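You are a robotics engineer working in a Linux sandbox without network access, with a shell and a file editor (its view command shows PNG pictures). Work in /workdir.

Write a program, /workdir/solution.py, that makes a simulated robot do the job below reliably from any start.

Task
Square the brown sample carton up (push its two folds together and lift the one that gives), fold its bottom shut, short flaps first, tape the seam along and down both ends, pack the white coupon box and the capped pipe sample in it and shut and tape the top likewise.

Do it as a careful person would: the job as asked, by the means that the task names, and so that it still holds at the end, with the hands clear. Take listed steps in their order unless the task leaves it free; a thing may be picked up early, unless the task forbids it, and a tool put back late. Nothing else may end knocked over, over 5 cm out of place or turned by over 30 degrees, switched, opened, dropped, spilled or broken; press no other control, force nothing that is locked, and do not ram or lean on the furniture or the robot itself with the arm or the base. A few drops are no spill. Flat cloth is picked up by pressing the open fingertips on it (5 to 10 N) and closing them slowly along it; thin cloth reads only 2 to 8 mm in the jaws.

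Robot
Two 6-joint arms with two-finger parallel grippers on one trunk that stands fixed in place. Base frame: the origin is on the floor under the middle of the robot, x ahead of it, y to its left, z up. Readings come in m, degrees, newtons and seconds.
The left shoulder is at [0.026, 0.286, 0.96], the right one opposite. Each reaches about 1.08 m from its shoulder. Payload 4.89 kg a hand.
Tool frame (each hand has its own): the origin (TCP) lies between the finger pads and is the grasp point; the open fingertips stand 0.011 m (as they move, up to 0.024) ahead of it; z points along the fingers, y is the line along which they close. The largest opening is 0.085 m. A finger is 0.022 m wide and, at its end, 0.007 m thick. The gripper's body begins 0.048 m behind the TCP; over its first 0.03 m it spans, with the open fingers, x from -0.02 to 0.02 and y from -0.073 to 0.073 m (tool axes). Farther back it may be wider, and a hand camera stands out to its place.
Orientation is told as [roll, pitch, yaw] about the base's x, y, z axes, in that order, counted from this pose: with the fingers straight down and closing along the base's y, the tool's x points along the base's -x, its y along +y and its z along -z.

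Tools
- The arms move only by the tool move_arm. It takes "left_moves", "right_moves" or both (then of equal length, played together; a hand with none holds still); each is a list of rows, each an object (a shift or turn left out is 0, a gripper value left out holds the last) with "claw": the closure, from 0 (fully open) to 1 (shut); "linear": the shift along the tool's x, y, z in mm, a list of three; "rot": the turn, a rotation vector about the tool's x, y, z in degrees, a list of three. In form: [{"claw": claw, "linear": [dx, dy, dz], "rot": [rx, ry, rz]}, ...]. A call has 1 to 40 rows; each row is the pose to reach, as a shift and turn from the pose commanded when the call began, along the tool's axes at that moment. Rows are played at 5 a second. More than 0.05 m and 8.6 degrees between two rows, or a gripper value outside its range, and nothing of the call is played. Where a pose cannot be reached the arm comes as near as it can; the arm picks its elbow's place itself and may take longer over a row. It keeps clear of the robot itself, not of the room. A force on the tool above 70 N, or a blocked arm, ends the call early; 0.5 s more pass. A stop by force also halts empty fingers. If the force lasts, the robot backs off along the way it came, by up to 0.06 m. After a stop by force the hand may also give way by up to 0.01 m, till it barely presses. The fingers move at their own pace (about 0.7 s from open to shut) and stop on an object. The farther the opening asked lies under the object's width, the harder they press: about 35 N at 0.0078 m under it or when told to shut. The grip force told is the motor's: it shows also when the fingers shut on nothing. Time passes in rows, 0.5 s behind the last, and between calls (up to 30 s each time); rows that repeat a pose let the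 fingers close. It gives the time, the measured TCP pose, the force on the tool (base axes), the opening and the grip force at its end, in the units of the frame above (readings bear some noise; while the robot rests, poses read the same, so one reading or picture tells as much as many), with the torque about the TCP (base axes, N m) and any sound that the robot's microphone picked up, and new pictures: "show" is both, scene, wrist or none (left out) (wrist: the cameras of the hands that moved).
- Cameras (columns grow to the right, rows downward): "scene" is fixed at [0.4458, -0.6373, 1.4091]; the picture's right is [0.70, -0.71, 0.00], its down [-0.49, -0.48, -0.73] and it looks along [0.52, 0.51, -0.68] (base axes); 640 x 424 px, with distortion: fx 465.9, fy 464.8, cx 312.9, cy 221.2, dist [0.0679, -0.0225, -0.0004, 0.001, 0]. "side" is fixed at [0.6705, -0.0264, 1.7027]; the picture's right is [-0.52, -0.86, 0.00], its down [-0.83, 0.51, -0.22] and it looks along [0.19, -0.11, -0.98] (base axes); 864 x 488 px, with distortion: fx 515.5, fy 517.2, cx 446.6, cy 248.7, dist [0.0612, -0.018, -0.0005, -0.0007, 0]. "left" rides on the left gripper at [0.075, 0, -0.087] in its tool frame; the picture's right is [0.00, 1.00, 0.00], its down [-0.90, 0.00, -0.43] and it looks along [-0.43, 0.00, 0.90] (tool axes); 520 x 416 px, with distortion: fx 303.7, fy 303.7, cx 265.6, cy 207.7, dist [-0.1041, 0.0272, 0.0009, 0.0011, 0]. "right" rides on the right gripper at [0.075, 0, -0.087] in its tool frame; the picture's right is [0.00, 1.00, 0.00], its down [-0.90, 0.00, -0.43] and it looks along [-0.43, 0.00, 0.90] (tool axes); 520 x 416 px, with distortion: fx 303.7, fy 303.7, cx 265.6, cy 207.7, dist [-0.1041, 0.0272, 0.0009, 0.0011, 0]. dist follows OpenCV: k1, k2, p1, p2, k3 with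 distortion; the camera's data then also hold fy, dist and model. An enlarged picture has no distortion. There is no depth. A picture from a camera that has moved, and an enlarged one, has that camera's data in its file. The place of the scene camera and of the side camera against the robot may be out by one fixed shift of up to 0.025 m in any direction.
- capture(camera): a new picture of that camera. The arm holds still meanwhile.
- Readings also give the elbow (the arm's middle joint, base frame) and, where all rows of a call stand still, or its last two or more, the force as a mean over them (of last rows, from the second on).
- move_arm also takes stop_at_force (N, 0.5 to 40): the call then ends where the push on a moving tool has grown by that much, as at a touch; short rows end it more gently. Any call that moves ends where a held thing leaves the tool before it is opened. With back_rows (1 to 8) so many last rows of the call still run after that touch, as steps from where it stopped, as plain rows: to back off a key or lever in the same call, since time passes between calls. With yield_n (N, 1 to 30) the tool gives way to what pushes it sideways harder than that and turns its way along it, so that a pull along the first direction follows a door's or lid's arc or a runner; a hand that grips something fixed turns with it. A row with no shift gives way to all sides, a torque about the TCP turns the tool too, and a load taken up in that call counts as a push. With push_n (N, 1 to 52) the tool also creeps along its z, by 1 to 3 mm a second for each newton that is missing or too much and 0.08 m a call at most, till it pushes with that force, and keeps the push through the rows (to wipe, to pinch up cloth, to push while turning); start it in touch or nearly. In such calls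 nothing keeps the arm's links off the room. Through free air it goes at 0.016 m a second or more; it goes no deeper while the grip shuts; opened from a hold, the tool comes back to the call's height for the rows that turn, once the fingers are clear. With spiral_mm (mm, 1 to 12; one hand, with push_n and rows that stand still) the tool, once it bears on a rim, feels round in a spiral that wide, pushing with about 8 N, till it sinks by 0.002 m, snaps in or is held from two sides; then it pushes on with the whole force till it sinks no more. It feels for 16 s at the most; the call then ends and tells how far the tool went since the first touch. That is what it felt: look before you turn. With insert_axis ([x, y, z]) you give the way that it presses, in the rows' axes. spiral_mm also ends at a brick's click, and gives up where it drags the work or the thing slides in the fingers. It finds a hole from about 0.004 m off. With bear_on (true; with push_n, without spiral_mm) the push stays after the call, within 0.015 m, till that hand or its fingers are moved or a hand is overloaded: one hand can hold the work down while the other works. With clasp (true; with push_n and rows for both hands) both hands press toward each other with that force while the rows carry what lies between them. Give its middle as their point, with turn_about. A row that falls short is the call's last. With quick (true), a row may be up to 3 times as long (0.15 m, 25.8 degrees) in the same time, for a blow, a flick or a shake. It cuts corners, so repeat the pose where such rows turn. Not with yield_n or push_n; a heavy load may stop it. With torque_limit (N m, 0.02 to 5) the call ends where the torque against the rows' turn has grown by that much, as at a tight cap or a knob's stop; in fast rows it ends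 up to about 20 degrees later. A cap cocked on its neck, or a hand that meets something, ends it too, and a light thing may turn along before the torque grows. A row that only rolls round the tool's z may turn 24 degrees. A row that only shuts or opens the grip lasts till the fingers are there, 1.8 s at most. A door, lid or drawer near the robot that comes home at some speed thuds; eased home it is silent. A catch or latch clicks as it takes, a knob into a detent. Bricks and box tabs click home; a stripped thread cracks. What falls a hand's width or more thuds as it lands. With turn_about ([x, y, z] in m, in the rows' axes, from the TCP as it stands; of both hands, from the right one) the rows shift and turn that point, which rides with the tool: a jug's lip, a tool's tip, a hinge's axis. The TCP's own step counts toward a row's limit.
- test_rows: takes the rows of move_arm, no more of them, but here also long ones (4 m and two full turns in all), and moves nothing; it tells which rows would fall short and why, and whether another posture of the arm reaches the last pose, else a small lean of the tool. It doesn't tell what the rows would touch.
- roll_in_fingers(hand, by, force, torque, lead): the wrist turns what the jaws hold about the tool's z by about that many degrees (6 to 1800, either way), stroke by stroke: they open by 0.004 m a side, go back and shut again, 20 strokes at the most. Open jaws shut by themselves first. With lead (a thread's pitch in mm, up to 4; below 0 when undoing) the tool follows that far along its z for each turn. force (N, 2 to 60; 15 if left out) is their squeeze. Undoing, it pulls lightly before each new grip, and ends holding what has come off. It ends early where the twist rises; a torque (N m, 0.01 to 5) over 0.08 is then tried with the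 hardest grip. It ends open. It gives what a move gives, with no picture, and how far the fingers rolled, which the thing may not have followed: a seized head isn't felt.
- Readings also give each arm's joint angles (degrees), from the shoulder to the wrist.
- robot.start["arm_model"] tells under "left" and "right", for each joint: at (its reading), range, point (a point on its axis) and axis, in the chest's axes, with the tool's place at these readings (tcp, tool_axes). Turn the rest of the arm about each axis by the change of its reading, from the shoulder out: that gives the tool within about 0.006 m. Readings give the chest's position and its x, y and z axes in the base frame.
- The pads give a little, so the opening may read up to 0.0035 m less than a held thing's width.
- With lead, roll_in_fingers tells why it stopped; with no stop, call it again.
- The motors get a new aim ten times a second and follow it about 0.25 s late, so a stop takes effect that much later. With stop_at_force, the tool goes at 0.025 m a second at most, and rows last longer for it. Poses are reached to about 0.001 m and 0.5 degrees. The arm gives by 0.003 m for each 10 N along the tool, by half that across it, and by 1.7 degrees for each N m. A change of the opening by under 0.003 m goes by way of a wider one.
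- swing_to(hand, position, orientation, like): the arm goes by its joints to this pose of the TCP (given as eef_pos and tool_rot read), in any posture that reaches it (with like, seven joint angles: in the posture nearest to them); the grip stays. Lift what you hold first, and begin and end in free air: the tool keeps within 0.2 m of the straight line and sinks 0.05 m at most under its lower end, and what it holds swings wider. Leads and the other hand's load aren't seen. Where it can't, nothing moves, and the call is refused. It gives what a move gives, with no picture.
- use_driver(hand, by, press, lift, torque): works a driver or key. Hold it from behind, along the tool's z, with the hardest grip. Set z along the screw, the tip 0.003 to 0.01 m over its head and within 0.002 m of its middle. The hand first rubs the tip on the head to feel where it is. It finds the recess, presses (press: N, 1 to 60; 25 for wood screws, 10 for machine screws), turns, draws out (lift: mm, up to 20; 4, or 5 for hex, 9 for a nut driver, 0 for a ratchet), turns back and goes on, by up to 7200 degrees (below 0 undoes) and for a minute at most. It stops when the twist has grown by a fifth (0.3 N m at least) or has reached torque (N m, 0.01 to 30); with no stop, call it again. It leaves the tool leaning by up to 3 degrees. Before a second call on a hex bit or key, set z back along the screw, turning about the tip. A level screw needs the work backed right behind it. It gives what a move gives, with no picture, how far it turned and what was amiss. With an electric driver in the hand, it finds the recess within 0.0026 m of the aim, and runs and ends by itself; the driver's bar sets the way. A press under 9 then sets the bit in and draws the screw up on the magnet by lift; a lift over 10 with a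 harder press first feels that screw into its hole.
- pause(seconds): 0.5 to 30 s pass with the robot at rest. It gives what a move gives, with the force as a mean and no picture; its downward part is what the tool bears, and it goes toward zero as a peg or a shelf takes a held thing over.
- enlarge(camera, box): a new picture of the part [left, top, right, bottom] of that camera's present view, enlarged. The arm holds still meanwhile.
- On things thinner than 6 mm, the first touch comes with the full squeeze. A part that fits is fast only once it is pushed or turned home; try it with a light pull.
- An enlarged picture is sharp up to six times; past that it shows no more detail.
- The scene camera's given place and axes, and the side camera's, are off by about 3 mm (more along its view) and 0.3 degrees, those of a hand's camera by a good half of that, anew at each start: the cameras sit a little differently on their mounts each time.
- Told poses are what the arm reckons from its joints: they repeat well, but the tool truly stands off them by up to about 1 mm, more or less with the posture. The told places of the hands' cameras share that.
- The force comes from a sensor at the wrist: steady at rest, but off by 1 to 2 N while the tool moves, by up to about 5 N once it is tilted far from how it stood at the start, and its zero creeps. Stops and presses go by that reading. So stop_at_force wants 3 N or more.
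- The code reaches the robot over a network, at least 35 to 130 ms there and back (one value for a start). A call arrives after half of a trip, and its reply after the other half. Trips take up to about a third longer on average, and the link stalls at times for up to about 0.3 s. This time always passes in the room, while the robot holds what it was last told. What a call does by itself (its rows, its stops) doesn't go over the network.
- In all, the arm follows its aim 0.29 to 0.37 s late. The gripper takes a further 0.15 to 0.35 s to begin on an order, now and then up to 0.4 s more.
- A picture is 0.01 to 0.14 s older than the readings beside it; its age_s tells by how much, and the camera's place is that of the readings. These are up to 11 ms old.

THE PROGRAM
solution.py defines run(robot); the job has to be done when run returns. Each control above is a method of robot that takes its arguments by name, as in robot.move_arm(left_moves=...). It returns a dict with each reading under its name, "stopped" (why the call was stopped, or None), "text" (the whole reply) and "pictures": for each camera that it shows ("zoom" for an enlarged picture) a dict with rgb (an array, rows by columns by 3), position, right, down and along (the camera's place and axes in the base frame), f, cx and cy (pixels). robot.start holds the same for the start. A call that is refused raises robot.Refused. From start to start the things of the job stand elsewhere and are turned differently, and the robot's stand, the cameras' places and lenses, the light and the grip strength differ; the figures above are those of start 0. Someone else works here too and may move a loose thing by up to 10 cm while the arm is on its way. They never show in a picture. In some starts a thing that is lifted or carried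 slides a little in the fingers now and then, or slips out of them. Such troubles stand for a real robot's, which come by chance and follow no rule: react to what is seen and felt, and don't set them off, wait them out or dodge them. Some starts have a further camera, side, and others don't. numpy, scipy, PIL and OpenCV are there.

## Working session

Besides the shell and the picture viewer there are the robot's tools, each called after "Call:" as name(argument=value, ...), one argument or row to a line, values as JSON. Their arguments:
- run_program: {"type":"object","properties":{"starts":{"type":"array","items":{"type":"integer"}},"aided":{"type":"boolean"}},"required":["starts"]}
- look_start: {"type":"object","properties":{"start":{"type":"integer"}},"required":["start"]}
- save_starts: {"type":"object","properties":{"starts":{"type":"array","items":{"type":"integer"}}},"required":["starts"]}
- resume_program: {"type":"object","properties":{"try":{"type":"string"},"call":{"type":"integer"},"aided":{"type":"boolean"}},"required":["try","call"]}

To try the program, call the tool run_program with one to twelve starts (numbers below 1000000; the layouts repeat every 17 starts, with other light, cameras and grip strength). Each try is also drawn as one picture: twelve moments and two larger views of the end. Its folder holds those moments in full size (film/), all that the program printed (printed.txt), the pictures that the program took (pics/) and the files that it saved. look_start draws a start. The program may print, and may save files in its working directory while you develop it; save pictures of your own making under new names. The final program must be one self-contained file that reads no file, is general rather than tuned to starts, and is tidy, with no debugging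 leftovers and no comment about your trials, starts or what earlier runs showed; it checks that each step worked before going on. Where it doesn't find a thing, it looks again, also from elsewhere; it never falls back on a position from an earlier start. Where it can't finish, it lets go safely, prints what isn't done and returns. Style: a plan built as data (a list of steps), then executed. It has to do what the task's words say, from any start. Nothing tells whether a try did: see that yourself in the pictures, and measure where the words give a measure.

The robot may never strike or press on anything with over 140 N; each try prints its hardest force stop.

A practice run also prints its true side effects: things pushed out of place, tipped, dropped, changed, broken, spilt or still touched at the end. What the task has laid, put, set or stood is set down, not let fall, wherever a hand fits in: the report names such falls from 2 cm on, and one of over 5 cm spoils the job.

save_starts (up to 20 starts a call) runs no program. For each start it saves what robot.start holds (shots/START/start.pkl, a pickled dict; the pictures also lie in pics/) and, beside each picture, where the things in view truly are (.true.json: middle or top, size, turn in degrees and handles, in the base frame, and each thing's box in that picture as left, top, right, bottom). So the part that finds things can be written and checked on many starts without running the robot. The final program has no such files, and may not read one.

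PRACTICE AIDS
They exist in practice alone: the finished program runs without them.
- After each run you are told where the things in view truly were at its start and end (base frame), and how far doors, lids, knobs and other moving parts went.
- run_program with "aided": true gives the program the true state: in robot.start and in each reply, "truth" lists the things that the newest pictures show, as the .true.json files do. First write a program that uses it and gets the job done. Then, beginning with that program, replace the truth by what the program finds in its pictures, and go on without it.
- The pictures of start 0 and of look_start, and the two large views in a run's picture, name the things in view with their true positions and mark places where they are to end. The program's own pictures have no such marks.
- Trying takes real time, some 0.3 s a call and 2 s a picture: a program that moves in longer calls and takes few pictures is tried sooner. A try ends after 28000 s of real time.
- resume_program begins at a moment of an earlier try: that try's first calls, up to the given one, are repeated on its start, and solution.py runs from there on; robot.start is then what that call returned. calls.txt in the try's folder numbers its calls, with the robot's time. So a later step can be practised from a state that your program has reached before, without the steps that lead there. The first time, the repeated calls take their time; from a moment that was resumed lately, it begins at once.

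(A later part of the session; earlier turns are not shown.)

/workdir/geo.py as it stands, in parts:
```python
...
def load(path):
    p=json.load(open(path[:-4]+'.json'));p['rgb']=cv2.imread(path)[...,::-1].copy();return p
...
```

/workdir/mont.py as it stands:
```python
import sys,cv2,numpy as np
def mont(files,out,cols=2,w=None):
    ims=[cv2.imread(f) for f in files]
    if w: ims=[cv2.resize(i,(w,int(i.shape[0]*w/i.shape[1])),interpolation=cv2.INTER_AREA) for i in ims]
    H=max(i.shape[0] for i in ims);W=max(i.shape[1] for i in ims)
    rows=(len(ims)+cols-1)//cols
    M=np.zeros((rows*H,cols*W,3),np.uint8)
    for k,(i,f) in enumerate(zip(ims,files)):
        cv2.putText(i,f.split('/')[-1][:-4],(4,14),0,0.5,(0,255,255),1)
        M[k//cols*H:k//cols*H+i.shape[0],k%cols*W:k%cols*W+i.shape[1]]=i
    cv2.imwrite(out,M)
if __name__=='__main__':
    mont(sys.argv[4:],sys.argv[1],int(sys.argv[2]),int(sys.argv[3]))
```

View /workdir/v/a.png

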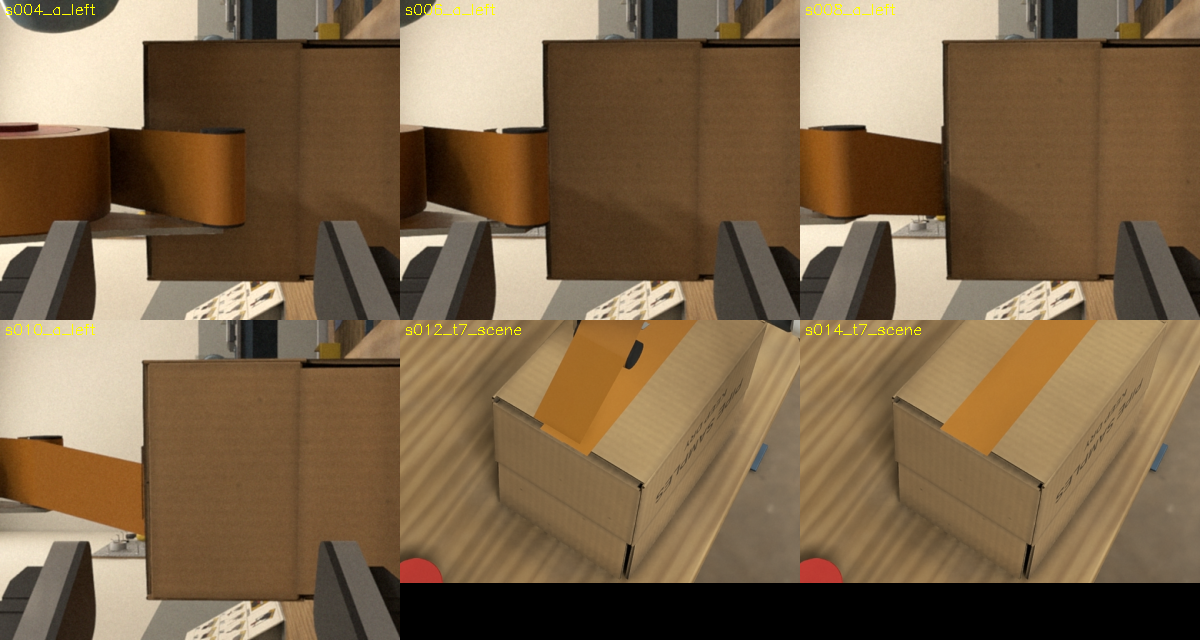

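```bash
cd /workdir; ls; cat src/core.py; cat src/dbg.py; cat exp/c.py; cat mk.sh last.sh
```

```text
__pycache__
exp
geo.py
kin.py
last.sh
mk.sh
mont.py
montage0.py
pics
runs
shots
solution.py
src
start0
top.py
v
import numpy as np
import cv2
from scipy.spatial.transform import Rotation

LEFT, RIGHT = "left", "right"
HANDS = (LEFT, RIGHT)
X, Y, Z = np.eye(3)
FINGERS_DOWN = np.diag([-1.0, 1.0, -1.0])


def unit(v):
    v = np.asarray(v, float)
    return v / np.linalg.norm(v)


def rot(axis, degrees):
    return Rotation.from_rotvec(unit(axis) * np.radians(degrees)).as_matrix()


def pose(position=(0, 0, 0), axes=np.eye(3)):
    T = np.eye(4)
    T[:3, :3], T[:3, 3] = axes, position
    return T


def inverse(T):
    return pose(-T[:3, :3].T @ T[:3, 3], T[:3, :3].T)


def apply(T, points):
    return np.asarray(points, float) @ T[:3, :3].T + T[:3, 3]


def shifted(T, by):
    return pose(by) @ T


def turned(T, point, axis, degrees):
    return pose(point, rot(axis, degrees)) @ pose(-np.asarray(point, float)) @ T


def turn_between(A, B):
    return np.degrees(Rotation.from_matrix(A[:3, :3].T @ B[:3, :3]).as_rotvec())


def blend(A, B, t):
    turn = Rotation.from_rotvec(np.radians(turn_between(A, B)) * t).as_matrix()
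    return pose(A[:3, 3] + t * (B[:3, 3] - A[:3, 3]), A[:3, :3] @ turn)


def aim(along, camera_side):
    """Tool axes with the fingers along a direction and the hand camera toward another."""
    z = unit(along)
    y = unit(np.cross(z, camera_side))
    return np.column_stack([np.cross(y, z), y, z])


def wrap(degrees, period=360.0):
    return (degrees + period / 2) % period - period / 2


class Arms:
    def __init__(self, robot):
        self.robot = robot
        self.reading = robot.start
        self.told = {h: self.measured(h) for h in HANDS}

    def measured(self, hand):
        turn = Rotation.from_euler("xyz", self.reading[hand + "_tool_rot"], degrees=True)
        return pose(self.reading[hand + "_eef_pos"], turn.as_matrix() @ FINGERS_DOWN)

    def force(self, hand):
        return np.array(self.reading[hand + "_wrist_force"], float)

    def opening(self, hand):
        return self.reading[hand + "_opening"]

    def resync(self, hand):
        self.told[hand] = self.measured(hand)

    def go(self, left=None, right=None, speed=0.2, spin=40.0, claw=None, hold=0, **options):
        """Moves one or both hands through lists of poses. Returns why it stopped, if it did."""
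        claw = claw or {}
        ways = {h: list(np.reshape(w, (-1, 4, 4))) for h, w in ((LEFT, left), (RIGHT, right)) if w is not None}
        for h in claw:
            ways.setdefault(h, [self.told[h]])
        count = max(len(w) for w in ways.values())
        ways = {h: [self.told[h]] + w + [w[-1]] * (count - len(w)) for h, w in ways.items()}
        rows = []
        for k in range(count):
            need = max(max(np.linalg.norm(w[k + 1][:3, 3] - w[k][:3, 3]) / speed,
                           np.linalg.norm(turn_between(w[k], w[k + 1])) / spin) for w in ways.values())
            n = max(1, int(np.ceil(need * 5 - 1e-6)))
            rows += [{h: blend(w[k], w[k + 1], (i + 1) / n) for h, w in ways.items()} for i in range(n)]
        rows += [rows[-1]] * hold
        while rows:
            n = 1
            while n < min(40, len(rows)) and all(
                    np.linalg.norm(turn_between(self.told[h], T)) < 170 for h, T in rows[n].items()):
                n += 1
            part, rows = rows[:n], rows[n:]
            moves = {h + "_moves": [self._row(h, row[h], claw.get(h)) for row in part] for h in ways}
            self.reading = self.robot.move_arm(**moves, **options)
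            self.told.update(part[-1])
            for h in ways:
                if h + " hand out of reach" in self.reading["text"]:
                    self.resync(h)
            if self.reading["stopped"]:
                for h in HANDS:
                    self.resync(h)
                return self.reading["stopped"]
        return None

    def _row(self, hand, T, claw):
        row = {"linear": [float(v) for v in (inverse(self.told[hand]) @ T)[:3, 3] * 1000],
               "rot": [float(v) for v in turn_between(self.told[hand], T)]}
        if claw is not None:
            row["claw"] = float(claw)
        return row

np.set_printoptions(precision=4, suppress=True, linewidth=200)
class Dbg:
    def __init__(s, robot):
        s.r=robot; s.start=robot.start; s.Refused=robot.Refused; s.n=0; s.truth={}; s.last=robot.start; s.upd(robot.start); s.log=open('log.txt','w')
    def upd(s,r):
        s.fresh={t['name'].replace('brown sample carton ',''):t for t in (r.get('truth') or [])} if not isinstance(r.get('truth'),dict) else {t['name'].replace('brown sample carton ',''):t for t in r['truth']['things']}
        s.truth.update(s.fresh)
    def p(s,*a):
        print(*a,file=s.log,flush=True)
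    def state(s):
        o=[]
        for n,t in s.fresh.items():
            if 'flap' in n and abs(t['now'])>=1: o.append(''.join(w[0] for w in n.split()[:2])+'=%d'%round(t['now']))
        o.sort()
        w=[t['now'] if 'back' not in n else 180-t['now'] for n,t in s.fresh.items() if 'wall' in n]
        if w: o.insert(0,'W=%.1f'%w[0])
        c=s.fresh.get('brown sample carton')
        if c: o.append('C[%d,%d,%d] y%d t%d'%(*[round(v*1000) for v in c['centre']],c['yaw'],c['tilt']))
        return ' '.join(o)
    def __getattr__(s,name):
        f=getattr(s.r,name)
        def g(**k):
            r=f(**k); s.n+=1; s.upd(r)
            line='#%d %s'%(s.n,name if name!='move_arm' else '')
            if 'left_eef_pos' in r:
                s.last=r
                for h in ('left','right'):
                    if h+'_moves' in k or name!='move_arm' or np.linalg.norm(r[h+'_wrist_force'])>4:
                        line+=' %s%s F%s o%.1f'%(h[0].upper(),[round(v*1000) for v in r[h+'_eef_pos']],r[h+'_wrist_force'],r[h+'_opening']*1000)
                line=line.replace(', ',',')
                extra=[l for l in r['text'].split('\n') if not l.startswith(('left_','right_','time_s','chest','left joints allow','right joints allow','stops so far'))]
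                if extra: line+=' | '+' '.join(extra).replace('the force on the tool changed by as much as was asked; the commanded pose now lies on the row\'s line, as far along as the tool got','touch')[:300]
            if name not in('capture','enlarge'): s.p(line,s.state())
            return r
        return g
    def snap(s,tag,at=None,size=0.25,cams=('scene','side')):
        for c in cams:
            if c in('left','right') or at is None: im=s.capture(camera=c)['pictures'][c]['rgb']
            else:
                if not isinstance(s.__dict__.get('cam_'+c),dict):
                    s.__dict__['cam_'+c]=s.start.get('pictures',{}).get(c) or s.capture(camera=c)['pictures'][c]
                p=s.__dict__['cam_'+c]; d=np.asarray(at)-p['position']; z=d@p['along']
                u=p['cx']+p['f']*(d@p['right'])/z; v=p['cy']+p['f']*(d@p['down'])/z; r=p['f']*size/z*0.75
                H,W=p['rgb'].shape[:2]
                im=s.enlarge(camera=c,box=[int(max(0,u-r)),int(max(0,v-r)),int(min(W,u+r)),int(min(H,v+r))])['pictures']['zoom']['rgb']
            cv2.imwrite('s%03d_%s_%s.png'%(s.n,tag,c),im[...,::-1])
        s.p('  snap',tag,'#%d'%s.n,s.state())
def pitch(p): return rot(Y,-p)@FINGERS_DOWN
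def at(p,Rm,off): return pose(np.array(p)-Rm@np.array(off),Rm)
S={LEFT:1,RIGHT:-1}
def begin(robot):
    R=Dbg(robot); R.start=R.pause(seconds=0.5); A=Arms(R); R.capture(camera='side'); return R,A
ROLLER=[-0.2045,-0.0325,0.001]
CAM=pose([0.075,0,-0.087],rot(Y,-25.5))
def view(eye,target,side):
    return pose(eye,aim(np.subtract(target,eye),side))@inverse(CAM)
def zoom(R,tag,cam,box=[170,130,360,285]):
    im=R.enlarge(camera=cam,box=box)['pictures']['zoom']['rgb']; cv2.imwrite('s%03d_%s_%s.png'%(R.n,tag,cam),im[...,::-1])
#!/bin/bash
cd /workdir; cat src/core.py src/dbg.py "$@" > solution.py; python3 -m py_compile solution.py
#!/bin/bash
# last.sh cols width pattern
cd /workdir; d=$(ls -d runs/* | tail -1); echo $d; f=$(find $d -name log.txt); [ -z "$Q" ] && cat $f; python3 mont.py v/a.png ${1:-3} ${2:-500} $(ls $(dirname $f)/s[0-9]*${3}*.png)
```

```bash
cd /workdir; for f in exp/e3.py exp/e4.py exp/e5.py exp/e6.py exp/e7.py exp/e8.py exp/e9.py; do echo "=== $f"; cat $f; done; ls runs 2>/dev/null
```

```text
=== exp/e3.py
def run(robot):
    R=Dbg(robot); A=Arms(R)
    R.capture(camera='side')
    u=rot(Z,-7)@Y; ax=rot(Z,-7)@X
    A.told[LEFT]=pose([0.784,0.108,0.763]-u*0.0144,rot(Z,-7)@aim([0,0,-1],[0,1,0]))
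    A.told[RIGHT]=pose([0.7365,-0.279,0.783]+u*0.0144,rot(Z,-7)@aim([0,0,-1],[0,-1,0]))
    A.go(left=shifted(A.told[LEFT],u*0.0135),right=shifted(A.told[RIGHT],-u*0.006),speed=0.02)
    T0=shifted(A.told[RIGHT],-u*0.006)
    def arc(a): return shifted(T0,u*0.15*(np.cos(np.radians(10))-np.cos(np.radians(a)))+Z*0.15*(np.sin(np.radians(a))-np.sin(np.radians(10))))
    def sweep(a0,a1): A.go(right=[arc(a) for a in np.linspace(a0,a1,7)[1:]],speed=0.06,hold=2)
    sweep(10,30); sweep(30,60)
    L=A.told[LEFT]
    A.go(left=shifted(turned(L,apply(L,[-0.011,0,0.021]),ax,-30),Z*0.010+u*0.005),speed=0.05,spin=20)
    sweep(60,30)
    sweep(30,60); sweep(60,90)
    R.snap('x',[0.74,-0.07,0.78])
    sweep(90,50)
    R.pause(seconds=10)
    sweep(50,90)
    R.pause(seconds=10)
    sweep(90,50)
    sweep(50,105)
    sweep(105,60)
    R.snap('x',[0.74,-0.07,0.78])
=== exp/e4.py
def run(robot):
    R=Dbg(robot); A=Arms(R)
    R.capture(camera='side')
    L=A.told[LEFT]
    u=rot(Z,-7)@Y; ax=rot(Z,-7)@X
    A.go(left=[shifted(L,[0,0.02,0.0]),shifted(L,[0,0.05,0.1]),pose([0.5,0.15,0.9],aim([1,-0.3,-0.1],[0,0,1]))],speed=0.1)
    T=A.told[RIGHT]
    def arc(a): return shifted(T,-u*0.147*(np.cos(np.radians(a)))+Z*0.147*(np.sin(np.radians(a))-1))
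    def sweep(a0,a1): return A.go(right=[arc(a) for a in np.linspace(a0,a1,4)[1:]],speed=0.06,hold=5)
    a=90
    while a<150:
        sweep(a,a+10); a+=10
        if np.linalg.norm(A.force(RIGHT))>30: break
    R.snap('x',[0.74,-0.07,0.78],cams=['side','left'])
    while a>80:
        sweep(a,a-10); a-=10
    A.go(right=shifted(A.told[RIGHT],Z*0.03),speed=0.02)
    R.pause(seconds=20)
    R.snap('x',[0.74,-0.07,0.78],cams=['side','left'])
=== exp/e5.py
def pitch(p): return rot(Y,-p)@FINGERS_DOWN
def at(p,Rm,off): return pose(np.array(p)-Rm@np.array(off),Rm)
def run(robot):
    R=Dbg(robot); A=Arms(R)
    R.capture(camera='side')
    A.go(right=shifted(A.told[RIGHT],Z*0.03),speed=0.02)
    A.go(right=pose([0.74,0.05,0.93],aim(-Z,[-0.3,-1,0])),claw={RIGHT:1})
    R.snap('h',cams=['left'])
    A.go(right=pose([0.74,0.05,0.93],aim(-Z,[-1,0.3,0])))
    R.snap('h',cams=['left'])
    A.go(right=pose([0.58,-0.2,0.95],pitch(30)),left=pose([0.6,0.2,1.0],aim([0.3,0,-1],[0,1,0])))
    A.go(left=pose([0.58,0.2,0.95],pitch(30)))
    R.capture(camera='side')
    l,r=R.truth['left bottom flap']['centre'],R.truth['right bottom flap']['centre']
    d=np.subtract(l,r); yaw=np.degrees(np.arctan2(-d[0],d[1]))
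    K=pose(np.add(l,r)/2,rot(Z,yaw))@pose([0.085,0,0])
    G={h:pose([-0.1,s*0.1118,0.005],pitch(65)) for h,s in((LEFT,1),(RIGHT,-1))}
    A.go(**{h:[K@G[h]@pose([0,0,-0.07]),K@G[h]] for h in HANDS},claw={LEFT:0.5,RIGHT:0.5},speed=0.1)
    A.go(claw={LEFT:1,RIGHT:1},hold=2)
    R.snap('g',[0.7,0,0.82])
    up=pose([0.72,0,0.74+0.165]); st=pose([0.72,0,0.74+0.165],rot(Y,90)); dn=pose([0.72,0,0.74+0.135],rot(Y,90))
    A.go(**{h:[shifted(K,Z*0.03)@G[h],up@G[h],st@G[h],dn@G[h]] for h in HANDS},speed=0.1,spin=25)
    A.go(**{h:shifted(A.told[h],-Z*0.012) for h in HANDS},speed=0.01,stop_at_force=4)
    A.go(claw={LEFT:0.5,RIGHT:0.5},hold=2)
    A.go(**{h:A.told[h]@pose([0,0,-0.08]) for h in HANDS})
    R.snap('st',[0.72,0,0.9])
    l,r=R.truth['left bottom flap']['pivot'],R.truth['right bottom flap']['pivot']
    d=np.subtract(l,r); yaw=np.degrees(np.arctan2(-d[0],d[1]))
    B=pose(np.add(l,r)/2,rot(Z,yaw)); R.p(B,l,r)
    def short(s,a):
        lean=np.interp(a,[0,130],[25,8])
        Rm=rot(X,-s*lean)@aim(-Z,s*Y)
        return B@at(np.array([0,s*0.1118,0])+rot(X,s*a)@np.array([0,s*0.002,0.056]),Rm,[-0.011,0,0.024])
    S={LEFT:1,RIGHT:-1}
    def sweep(f,a0,a1): A.go(**{h:[f(S[h],a) for a in np.linspace(a0,a1,9)[1:]] for h in HANDS},speed=0.08,hold=3)
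    A.go(**{h:[shifted(short(S[h],-20),Z*0.08),short(S[h],-20)] for h in HANDS},claw={LEFT:1,RIGHT:1})
    sweep(short,-20,45);sweep(short,45,90);sweep(short,90,10);sweep(short,10,110);sweep(short,110,120);sweep(short,120,130)
    R.snap('sf',[0.72,0,0.9])
    sweep(short,130,140)
    sweep(short,140,30)
    A.go(**{h:shifted(A.told[h],Z*0.06) for h in HANDS})
    R.snap('sf',[0.72,0,0.9])
=== exp/e6.py
def run(robot):
    R=Dbg(robot); R.last=R.pause(seconds=0.5); R.start=R.last; A=Arms(R)
    R.capture(camera='side')
    B=pose([0.7205,-0.0025,0.9165])
    def long(s,a):
        Rm=rot(X,-s*35)@aim(-Z,s*Y)
        return B@at(np.array([-s*0.0768,s*0.015,0])+rot(Y,s*a)@np.array([-s*0.002,0,0.06]),Rm,[0.011,0,0.024])@np.eye(4)
    def longp(s,a): return shifted(long(s,a),-s*X*0.007)
    def sweep(f,a0,a1): A.go(**{h:[f(S[h],a) for a in np.linspace(a0,a1,6)[1:]] for h in HANDS},speed=0.08,hold=3)
    A.go(**{h:[shifted(longp(S[h],-20),Z*0.07),longp(S[h],-20)] for h in HANDS},claw={LEFT:1,RIGHT:1})
    sweep(longp,-20,45);sweep(longp,45,80);sweep(longp,80,90)
    R.snap('lf',[0.72,0,0.9])
    sweep(longp,90,94);sweep(longp,94,98)
    sweep(longp,98,20)
    A.go(left=pose([0.68,0.25,1.05],aim([0,-0.5,-1],Y)),right=pose([0.72,-0.2,1.05],aim([0,0.2,-1],-Y)))
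    R.snap('lf',[0.72,0,0.9])
    R.capture(camera='side')
    g=R.truth['red tape gun']; R.p(g)
    G=pose(g['handles'][0],rot(Z,g['yaw']))
    T=G@pose([0.03,0,0.001],FINGERS_DOWN)
    A.go(right=G@pose([0.12,0,0.15],FINGERS_DOWN),claw={RIGHT:0})
    R.snap('gun',cams=['right'])
    R.enlarge(camera='right',box=[130,200,390,408])
    A.go(right=[shifted(T,Z*0.1),T],speed=0.1)
    A.go(claw={RIGHT:1},hold=3)
    R.snap('gun',G[:3,3],cams=['right','side'])
    A.go(right=shifted(T,Z*0.1),speed=0.08,hold=4)
    R.p(A.reading['right_moment'],R.truth['red tape gun'])
    R.snap('gun',G[:3,3],cams=['right','scene'])
    A.go(right=[pose([0.72,-0.35,1.15],pitch(90)),pose([0.72,-0.35,1.15],pitch(90)@rot(Z,90)),pose([0.72,-0.25,1.12],pitch(90)@rot(Z,170))],hold=4)
    R.capture(camera='side')
    R.p(A.reading['right_moment'],R.truth['red tape gun'])
    R.snap('gun',[0.72,-0.2,1.0],0.35)
=== exp/e7.py
def run(robot):
    R,A=begin(robot)
    B=pose([0.7205,-0.0025,0.918],rot(Z,-6))
    RL=rot(X,-35)@aim(-Z,Y)
    def hold(y,z): return B@at([0,y,z],RL,[0.011,0,0.022])
    A.go(left=[hold(0.06,0.1),hold(0.06,0.06)],claw={LEFT:0.45})
    A.go(left=hold(0.06,-0.004),speed=0.04,hold=3)
    def gun(y,z,r): return B@at([0,y,z],pitch(90)@rot(Z,r),ROLLER)
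    A.go(right=gun(-0.145,-0.045,172),hold=3)
    A.go(right=gun(-0.11,-0.045,172),speed=0.01,stop_at_force=3)
    y=apply(inverse(B)@A.told[RIGHT],ROLLER)[1]; R.p('y',y)
    A.go(right=gun(y+0.006,-0.045,172),hold=4)
    R.p(A.reading['right_moment'])
    R.snap('t0',[0.72,-0.1,0.9],0.15)
    for z in (-0.035,-0.02,-0.003):
        A.go(right=gun(y+0.006,z,172),speed=0.02,hold=3)
    R.snap('t1',[0.72,-0.1,0.9],0.15)
    yc=y+0.012
    A.go(right=[gun(yc-0.007*np.cos(a),0.01*np.sin(a),172) for a in np.radians([0,30,60,90])],speed=0.02,hold=3)
    for yy in (-0.09,-0.06,-0.03,0.0):
        A.go(right=gun(yy,0.010,168),speed=0.03,hold=3)
        R.p(A.reading['right_moment'])
    R.snap('t2',[0.72,-0.05,0.9],0.15)
    R.p(list(R.truth))
    A.go(left=hold(0.06,0.06),speed=0.04,hold=3)
    A.go(left=pose([0.7,0.22,1.02],aim([0,-1,-0.6],Y)))
    R.snap('t3',[0.72,-0.05,0.9],0.15,cams=['scene','side','left'])
=== exp/e8.py
def run(robot):
    R,A=begin(robot)
    B=pose([0.7205,-0.0005,0.918],rot(Z,-6))
    def gun(y,z,r): return B@at([0,y,z],pitch(90)@rot(Z,r),ROLLER)
    A.told[RIGHT]=gun(-0.002,0.010,168)
    A.go(left=[pose([0.6,0.5,1.0],aim(-Z,[-1,1,0])),pose([0.4,0.8,1.0],aim(-Z,-X))])
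    for yy,r in ((0.04,155),(0.08,140),(0.105,132)):
        A.go(right=gun(yy,0.008,r),speed=0.04,spin=15,hold=3)
    R.snap('t4',[0.72,0.1,0.95],0.15,cams=['scene'])
    yc=0.1135
    A.go(right=[gun(yc+0.0125*np.sin(a),0.008*np.cos(a)-0.004*np.sin(a),132) for a in np.radians([0,30,60,90])],speed=0.02,hold=3)
    for z in (-0.02,-0.035,-0.055):
        A.go(right=gun(yc+0.0125,z,132),speed=0.02,hold=3)
    R.snap('t5',[0.72,0.12,0.9],0.12,cams=['scene'])
    for r in (137,141,145,149,153,157):
        A.go(right=gun(yc+0.0125+max(0,r-141)*0.0003,-0.055,r),speed=0.03,hold=3)
        R.p(r,A.reading['right_moment'])
    R.snap('t6',[0.72,0.12,0.9],0.12,cams=['scene'])
    for d in (0.025,0.035,0.05):
        A.go(right=gun(yc+d,-0.055,157),speed=0.03,hold=3)
    R.snap('t7',[0.72,0.12,0.9],0.12,cams=['scene'])
=== exp/e9.py
def run(robot):
    R,A=begin(robot)
    B=pose([0.7205,-0.0005,0.918],rot(Z,-6))
    def gun(y,z,r): return B@at([0,y,z],pitch(90)@rot(Z,r),ROLLER)
    A.go(left=[pose([0.6,0.55,1.0],aim(-Z,-X)),view([0.72,0.5,0.86],[0.73,0.12,0.88],-X)])
    zoom(R,'a','left')
    for y,z in ((0.17,0.0),(0.15,0.05),(0.05,0.08)):
        A.go(right=gun(y,z,160),speed=0.04,hold=3)
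        zoom(R,'a','left')
    R.snap('t7',[0.72,0.1,0.9],0.15,cams=['scene'])
    A.go(right=gun(-0.1,0.1,160),speed=0.04,hold=3)
    R.snap('t7',[0.72,0.1,0.9],0.15,cams=['scene'])
002_start0
003_start4
004_start4
005_start4
006_start4
007_start4
008_start4
009_start4
010_start4
011_start4
012_start4
013_start4
014_start4
```

View /workdir/start0/pics/000_scene.png

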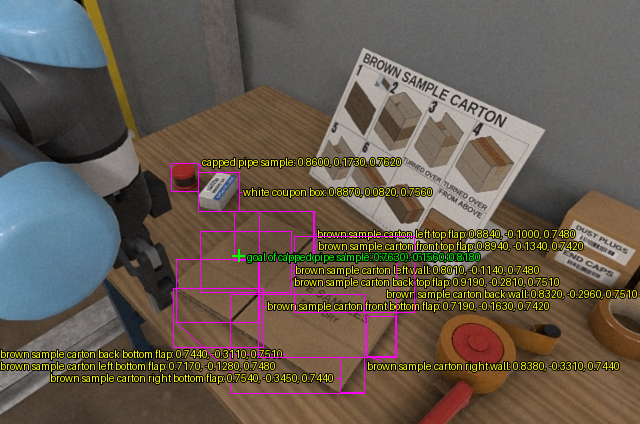

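```bash
cd /workdir; ls runs/014_start4 runs/013_start4 v; cat runs/013_start4/log.txt 2>/dev/null || cat $(find runs/013_start4 -name log.txt); cat $(find runs/014_start4 -name log.txt); cat kin.py geo.py mont.py
```

```text
runs/013_start4:
calls.txt
film
film.png
log.txt
pics
printed.txt
s008_t4_scene.png
s013_t5_scene.png
s020_t6_scene.png
s024_t7_scene.png
solution.py

runs/014_start4:
calls.txt
film
film.png
log.txt
pics
printed.txt
s004_a_left.png
s006_a_left.png
s008_a_left.png
s010_a_left.png
s012_t7_scene.png
s014_t7_scene.png
solution.py

v:
a.png
gun.png
scene0.png
scene1.png
side0.png
side1.png
#1 pause L[701,220,1023] F[0.3,-2.4,-0.7] o46.8 R[720,8,1137] F[4.1,-1.4,-1.9] o22.0 W=90.2 bb=90 fb=90 lb=98 rb=95 C[644,7,866] y-96 t90
#3  L[399,800,999] F[1.2,-0.4,-0.5] o46.8 R[721,8,1137] F[4.1,-2.0,-2.2] o22.0 W=90.2 bb=90 fb=90 lb=98 rb=95 C[644,7,866] y-96 t90
#4  R[730,95,1129] F[4.0,-2.4,1.4] o22.0 | heard: rip W=90.2 bb=90 fb=90 lb=98 rb=95 C[644,7,866] y-96 t90
#5  R[739,185,1108] F[4.2,-1.6,-1.2] o22.0 | heard: rip, rip W=90.2 bb=90 fb=90 lb=98 rb=95 C[644,7,866] y-96 t90
#6  R[744,234,1092] F[4.2,-1.2,-2.8] o22.0 | heard: rip W=90.2 bb=90 fb=90 lb=98 rb=95 C[644,7,866] y-96 t90
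  snap t4 #8 W=90.2 bb=90 fb=90 lb=98 rb=95 C[644,7,866] y-96 t90
#9  R[746,253,1079] F[4.0,-1.2,-6.8] o22.0 W=90.2 bb=90 fb=90 lb=98 rb=95 C[644,7,866] y-96 t90
#10  R[746,254,1063] F[4.5,-1.8,-6.5] o22.0 W=90.2 bb=90 fb=90 lb=98 rb=95 C[644,7,866] y-96 t90
#11  R[746,254,1048] F[4.0,-1.1,-6.2] o22.0 W=90.2 bb=90 fb=90 lb=98 rb=95 C[644,7,866] y-96 t90
#12  R[746,254,1028] F[4.5,-1.4,-6.2] o22.0 W=90.2 bb=90 fb=90 lb=98 rb=95 C[644,7,866] y-96 t90
  snap t5 #13 W=90.2 bb=90 fb=90 lb=98 rb=95 C[644,7,866] y-96 t90
#14  R[745,240,1039] F[4.0,-0.8,-5.9] o22.0 W=90.2 bb=90 fb=90 lb=98 rb=95 C[644,7,866] y-96 t90
137 [0.18, -0.32, -0.05]
#15  R[744,228,1046] F[4.1,-0.4,-7.0] o22.0 W=90.2 bb=90 fb=90 lb=98 rb=95 C[644,7,866] y-96 t90
141 [0.15, -0.46, -0.11]
#16  R[742,217,1053] F[3.9,-0.7,-7.1] o22.0 W=90.2 bb=90 fb=90 lb=98 rb=95 C[644,7,866] y-96 t90
145 [0.14, -0.48, -0.07]
#17  R[742,204,1059] F[4.8,-0.4,-6.5] o22.0 W=90.2 bb=90 fb=90 lb=98 rb=95 C[644,7,866] y-96 t90
149 [0.13, -0.4, -0.13]
#18  R[740,193,1064] F[4.6,0.0,-6.7] o22.0 W=90.2 bb=90 fb=90 lb=98 rb=95 C[644,6,866] y-96 t90
153 [0.12, -0.46, -0.13]
#19  R[738,180,1067] F[4.2,-0.1,-6.8] o22.0 W=90.2 bb=90 fb=90 lb=98 rb=95 C[644,3,866] y-96 t90
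157 [0.08, -0.44, -0.15]
  snap t6 #20 W=90.2 bb=90 fb=90 lb=98 rb=95 C[644,3,866] y-96 t90
#21  R[739,187,1067] F[4.3,-1.1,-6.4] o22.0 W=90.2 bb=90 fb=90 lb=98 rb=95 C[644,3,866] y-96 t90
#22  R[740,197,1068] F[3.9,-1.3,-7.0] o22.0 W=90.2 bb=90 fb=90 lb=98 rb=95 C[644,3,866] y-96 t90
#23  R[742,212,1068] F[4.0,-1.8,-6.0] o22.0 W=90.2 bb=90 fb=90 lb=98 rb=95 C[644,3,866] y-96 t90
  snap t7 #24 W=90.2 bb=90 fb=90 lb=98 rb=95 C[644,3,866] y-96 t90
#1 pause L[399,800,998] F[0.6,-0.5,-0.3] o46.8 R[742,212,1068] F[4.2,-1.6,-6.4] o22.0 W=90.2 bb=90 fb=90 lb=98 rb=95 C[644,3,866] y-96 t90
#3  L[753,390,865] F[-0.7,-3.8,-1.6] o46.8 R[742,212,1068] F[3.9,-1.0,-7.2] o22.0 W=90.2 bb=90 fb=90 lb=98 rb=95 C[644,3,866] y-96 t90
#5  L[753,390,865] F[0.0,-4.2,-2.5] o46.8 R[742,208,1122] F[3.9,-1.2,-6.9] o22.0 W=90.2 bb=90 fb=90 lb=98 rb=95 C[644,3,866] y-96 t90
#7  L[753,390,865] F[-0.9,-4.6,-2.5] o46.8 R[740,188,1171] F[4.6,-0.9,-6.8] o22.0 W=90.2 bb=90 fb=90 lb=98 rb=95 C[644,3,866] y-96 t90
#9  L[753,390,865] F[-0.3,-3.9,-1.7] o46.8 R[729,89,1201] F[4.3,-0.8,-6.8] o22.0 W=90.2 bb=90 fb=90 lb=98 rb=95 C[644,3,866] y-96 t90
  snap t7 #12 W=90.2 bb=90 fb=90 lb=98 rb=95 C[644,3,866] y-96 t90
#13  L[753,390,865] F[-0.9,-5.0,-1.8] o46.8 R[712,-60,1221] F[5.1,-0.3,-7.2] o22.0 | heard: snap W=90.2 bb=90 fb=90 lb=98 rb=95 C[644,3,866] y-96 t90
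  snap t7 #14 W=90.2 bb=90 fb=90 lb=98 rb=95 C[644,3,866] y-96 t90
import pickle,numpy as np
exec(open('/workdir/src/core.py').read())
np.set_printoptions(precision=3,suppress=True,linewidth=160)
S=pickle.load(open('/workdir/shots/0/start.pkl','rb'))
def fk(h,q,full=False):
    m=S['arm_model'][h];T=pose([0,0,0.96]);J=[];P=[]
    for i in (0,1,3,4,5,6):
        P.append(apply(T,m['point'][i]));J.append(T[:3,:3]@m['axis'][i])
        T=T@turned(np.eye(4),m['point'][i],m['axis'][i],q[len(P)-1]-m['at'][i])
    u,_,v=np.linalg.svd(np.array(m['tool_axes']).T)
    T=T@pose(m['tcp'],u@v)
    if full: return T,np.array([np.r_[np.cross(a,T[:3,3]-p),a] for a,p in zip(J,P)]).T,np.array(P)
    return T
def q0(h): return np.array(S['arm_model'][h]['at'])[[0,1,3,4,5,6]]
LIM=np.array(S['arm_model']['left']['range'])[[0,1,3,4,5,6]]
def ik(h,T,q):
    q=q.copy()
    for it in range(30):
        F,J,P=fk(h,q,True)
        e=np.r_[T[:3,3]-F[:3,3],F[:3,:3]@np.radians(turn_between(F,T))]
        if np.linalg.norm(e)<2e-4: break
        d=J.T@np.linalg.solve(J@J.T+1e-5*np.eye(6),e)
        d*=min(1,0.3/np.abs(d).max())
        q=np.clip(q+np.degrees(d),LIM[:,0],LIM[:,1])
    return q,np.linalg.norm(e),P
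def track(h,Ts,q=None,v=True):
    q=q0(h) if q is None else q;A=fk(h,q)
    for T in Ts:
        n=int(max(np.linalg.norm(T[:3,3]-A[:3,3])/0.04,np.linalg.norm(turn_between(A,T))/8))+1;w=0;mj=0
        for i in range(n):
            qq,e,P=ik(h,blend(A,T,(i+1)/n),q);w=max(w,e);mj=max(mj,abs(qq-q).max());q=qq
        A=T
        if v: print(h,T[:3,3],'q',q.round(0),'err %.3f/%.3f step %d'%(e,w,mj),'w1',P[3],'w2',P[4])
    return q
import numpy as np,cv2,json,pickle
def project(p,P):
    P=np.asarray(P,float)-np.asarray(p['position'])
    z=P@np.asarray(p['along']);x=P@np.asarray(p['right'])/z;y=P@np.asarray(p['down'])/z
    if p.get('dist') is not None:
        k1,k2,p1,p2,k3=p['dist'];r2=x*x+y*y;bad=r2>1.6
        s=1+k1*r2+k2*r2*r2+k3*r2**3
        x,y=x*s+2*p1*x*y+p2*(r2+2*x*x),y*s+p1*(r2+2*y*y)+2*p2*x*y
        x=np.where(bad,99,x)
    x=np.where(z<=0,99,x)
    return np.stack([p['f']*x+p['cx'],p.get('fy',p['f'])*y+p['cy']],-1)
def ortho(p,x0,x1,y0,y1,z,res):
    xs=np.arange(x1,x0,-res);ys=np.arange(y1,y0,-res)
    X,Y=np.meshgrid(xs,ys,indexing='ij')
    uv=project(p,np.stack([X,Y,X*0+z],-1)).astype(np.float32)
    return cv2.remap(p['rgb'],uv[...,0],uv[...,1],cv2.INTER_LINEAR)
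def load(path):
    p=json.load(open(path[:-4]+'.json'));p['rgb']=cv2.imread(path)[...,::-1].copy();return p
def ray(p,uv):
    uv=np.asarray(uv,float).reshape(-1,1,2)
    K=np.array([[p['f'],0,p['cx']],[0,p.get('fy',p['f']),p['cy']],[0,0,1]])
    n=cv2.undistortPoints(uv,K,np.array(p.get('dist',[0]*5),float)).reshape(-1,2)
    return n[:,:1]*np.array(p['right'])+n[:,1:]*np.array(p['down'])+np.array(p['along'])
def onz(p,uv,z):
    d=ray(p,uv);o=np.array(p['position']);return o+d*((z-o[2])/d[:,2:])
import sys,cv2,numpy as np
def mont(files,out,cols=2,w=None):
    ims=[cv2.imread(f) for f in files]
    if w: ims=[cv2.resize(i,(w,int(i.shape[0]*w/i.shape[1])),interpolation=cv2.INTER_AREA) for i in ims]
    H=max(i.shape[0] for i in ims);W=max(i.shape[1] for i in ims)
    rows=(len(ims)+cols-1)//cols
    M=np.zeros((rows*H,cols*W,3),np.uint8)
    for k,(i,f) in enumerate(zip(ims,files)):
        cv2.putText(i,f.split('/')[-1][:-4],(4,14),0,0.5,(0,255,255),1)
        M[k//cols*H:k//cols*H+i.shape[0],k%cols*W:k%cols*W+i.shape[1]]=i
    cv2.imwrite(out,M)
if __name__=='__main__':
    mont(sys.argv[4:],sys.argv[1],int(sys.argv[2]),int(sys.argv[3]))
```

View /workdir/v/gun.png

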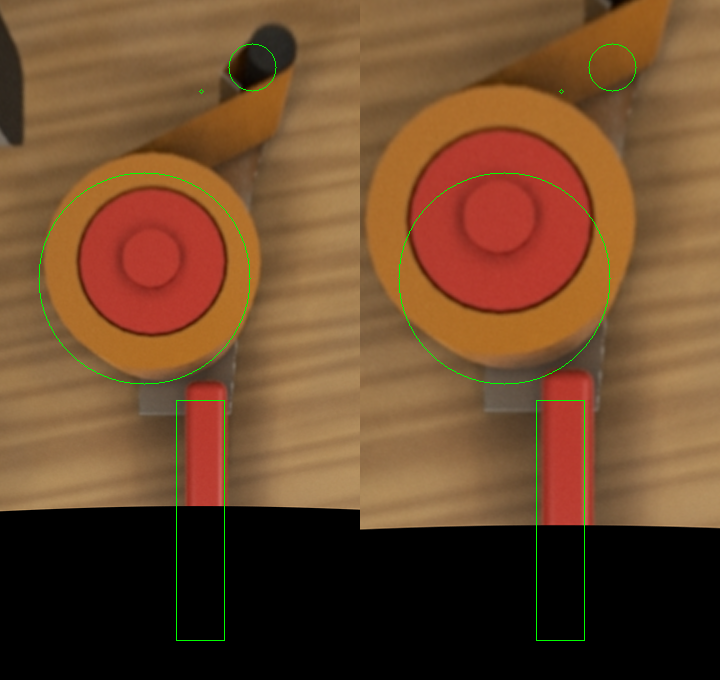

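```bash
cd /workdir; ls runs/002_start0 runs/002_start0/pics runs/010_start4 runs/011_start4; python3 mont.py v/a.png 3 520 runs/013_start4/s008*.png runs/013_start4/s013*.png runs/013_start4/s020*.png runs/014_start4/s010*.png runs/014_start4/s012*.png runs/014_start4/s014*.png; python3 -c "
import json
d=json.load(open('shots/4/pics/000_scene.true.json'))
for t in (d if isinstance(d,list) else d['things']): print(t)
print([k for k in d] if isinstance(d,dict) else '')
"
```

```text
runs/002_start0:
calls.txt
film
film.png
pics
printed.txt
solution.py

runs/002_start0/pics:
000_left.json
000_left.png
000_right.json
000_right.png
000_scene.json
000_scene.png
000_side.json
000_side.png
001_zoom.json
001_zoom.png
002_zoom.json
002_zoom.png
003_zoom.json
003_zoom.png
004_zoom.json
004_zoom.png
005_zoom.json
005_zoom.png
006_zoom.json
006_zoom.png
007_zoom.json
007_zoom.png
008_zoom.json
008_zoom.png
009_zoom.json
009_zoom.png
010_zoom.json
010_zoom.png

runs/010_start4:
calls.txt
film
film.png
log.txt
pics
printed.txt
s008_lf_scene.png
s010_lf_side.png
s015_lf_scene.png
s016_lf_side.png
s019_gun_right.png
s023_gun_right.png
s024_gun_side.png
s026_gun_right.png
s027_gun_scene.png
s030_gun_scene.png
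s031_gun_side.png
solution.py

runs/011_start4:
calls.txt
film
film.png
log.txt
pics
printed.txt
s009_t0_scene.png
s011_t0_side.png
s015_t1_scene.png
s016_t1_side.png
s022_t2_scene.png
s023_t2_side.png
s026_t3_scene.png
s027_t3_side.png
s028_t3_left.png
solution.py
{'name': 'brown sample carton', 'centre': [0.857, -0.057, 0.742], 'size': [0.22, 0.101, 0.004], 'yaw': -83.0, 'tilt': 0, 'foot_top_z': [0.74, 0.743], 'box': [260, 235, 349, 305]}
{'name': 'white coupon box', 'centre': [0.998, 0.248, 0.756], 'size': [0.09, 0.05, 0.032], 'yaw': -28.0, 'tilt': 0, 'foot_top_z': [0.74, 0.772], 'box': [109, 305, 165, 374]}
{'name': 'brown sample carton inside', 'top': [0.813, -0.062, 0.818], 'size': [0.208, 0.138], 'yaw': -83.0}
{'name': 'capped pipe sample', 'centre': [0.815, 0.23, 0.762], 'size': [0.051, 0.051, 0.044], 'yaw': -21.0, 'tilt': 0, 'foot_top_z': [0.74, 0.784], 'box': [221, 361, 259, 406]}
{'name': 'brown sample carton front bottom flap', 'centre': [0.769, -0.067, 0.742], 'handles': [[0.735, -0.036, 0.742]], 'moves': 'turns', 'axis': [-0.12, 0.99, 0.0], 'pivot': [0.807, -0.063, 0.742], 'now': 0.0, 'shut_open': [90.0, 0.0], 'box': [317, 225, 398, 318]}
{'name': 'brown sample carton left bottom flap', 'centre': [0.768, -0.032, 0.748], 'handles': [[0.742, -0.059, 0.749]], 'moves': 'turns', 'axis': [0.12, -0.99, 0.03], 'pivot': [0.806, -0.027, 0.748], 'now': 0.0, 'shut_open': [90.0, 0.0], 'box': [314, 236, 385, 316]}
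{'name': 'brown sample carton back bottom flap', 'centre': [0.787, -0.216, 0.751], 'handles': [[0.762, -0.255, 0.751]], 'moves': 'turns', 'axis': [0.12, -0.99, 0.0], 'pivot': [0.825, -0.211, 0.751], 'now': 0.0, 'shut_open': [90.0, 0.0], 'box': [349, 159, 422, 248]}
{'name': 'brown sample carton right bottom flap', 'centre': [0.795, -0.25, 0.744], 'handles': [[0.763, -0.23, 0.744]], 'moves': 'turns', 'axis': [-0.12, 0.99, -0.03], 'pivot': [0.833, -0.246, 0.744], 'now': -0.0, 'shut_open': [90.0, 0.0]}
{'name': 'brown sample carton left wall', 'centre': [0.853, -0.022, 0.748], 'moves': 'turns', 'axis': [-0.99, -0.12, 0.0], 'pivot': [0.862, -0.096, 0.749], 'now': 2.0, 'shut_open': [90.0, 0.0], 'box': [262, 220, 345, 302]}
{'name': 'brown sample carton back wall', 'centre': [0.875, -0.205, 0.751], 'moves': 'turns', 'axis': [-0.99, -0.12, 0.0], 'pivot': [0.888, -0.314, 0.749], 'now': 178.0, 'shut_open': [90.0, 0.0], 'box': [296, 144, 386, 236]}
['time_s', 'things']
```

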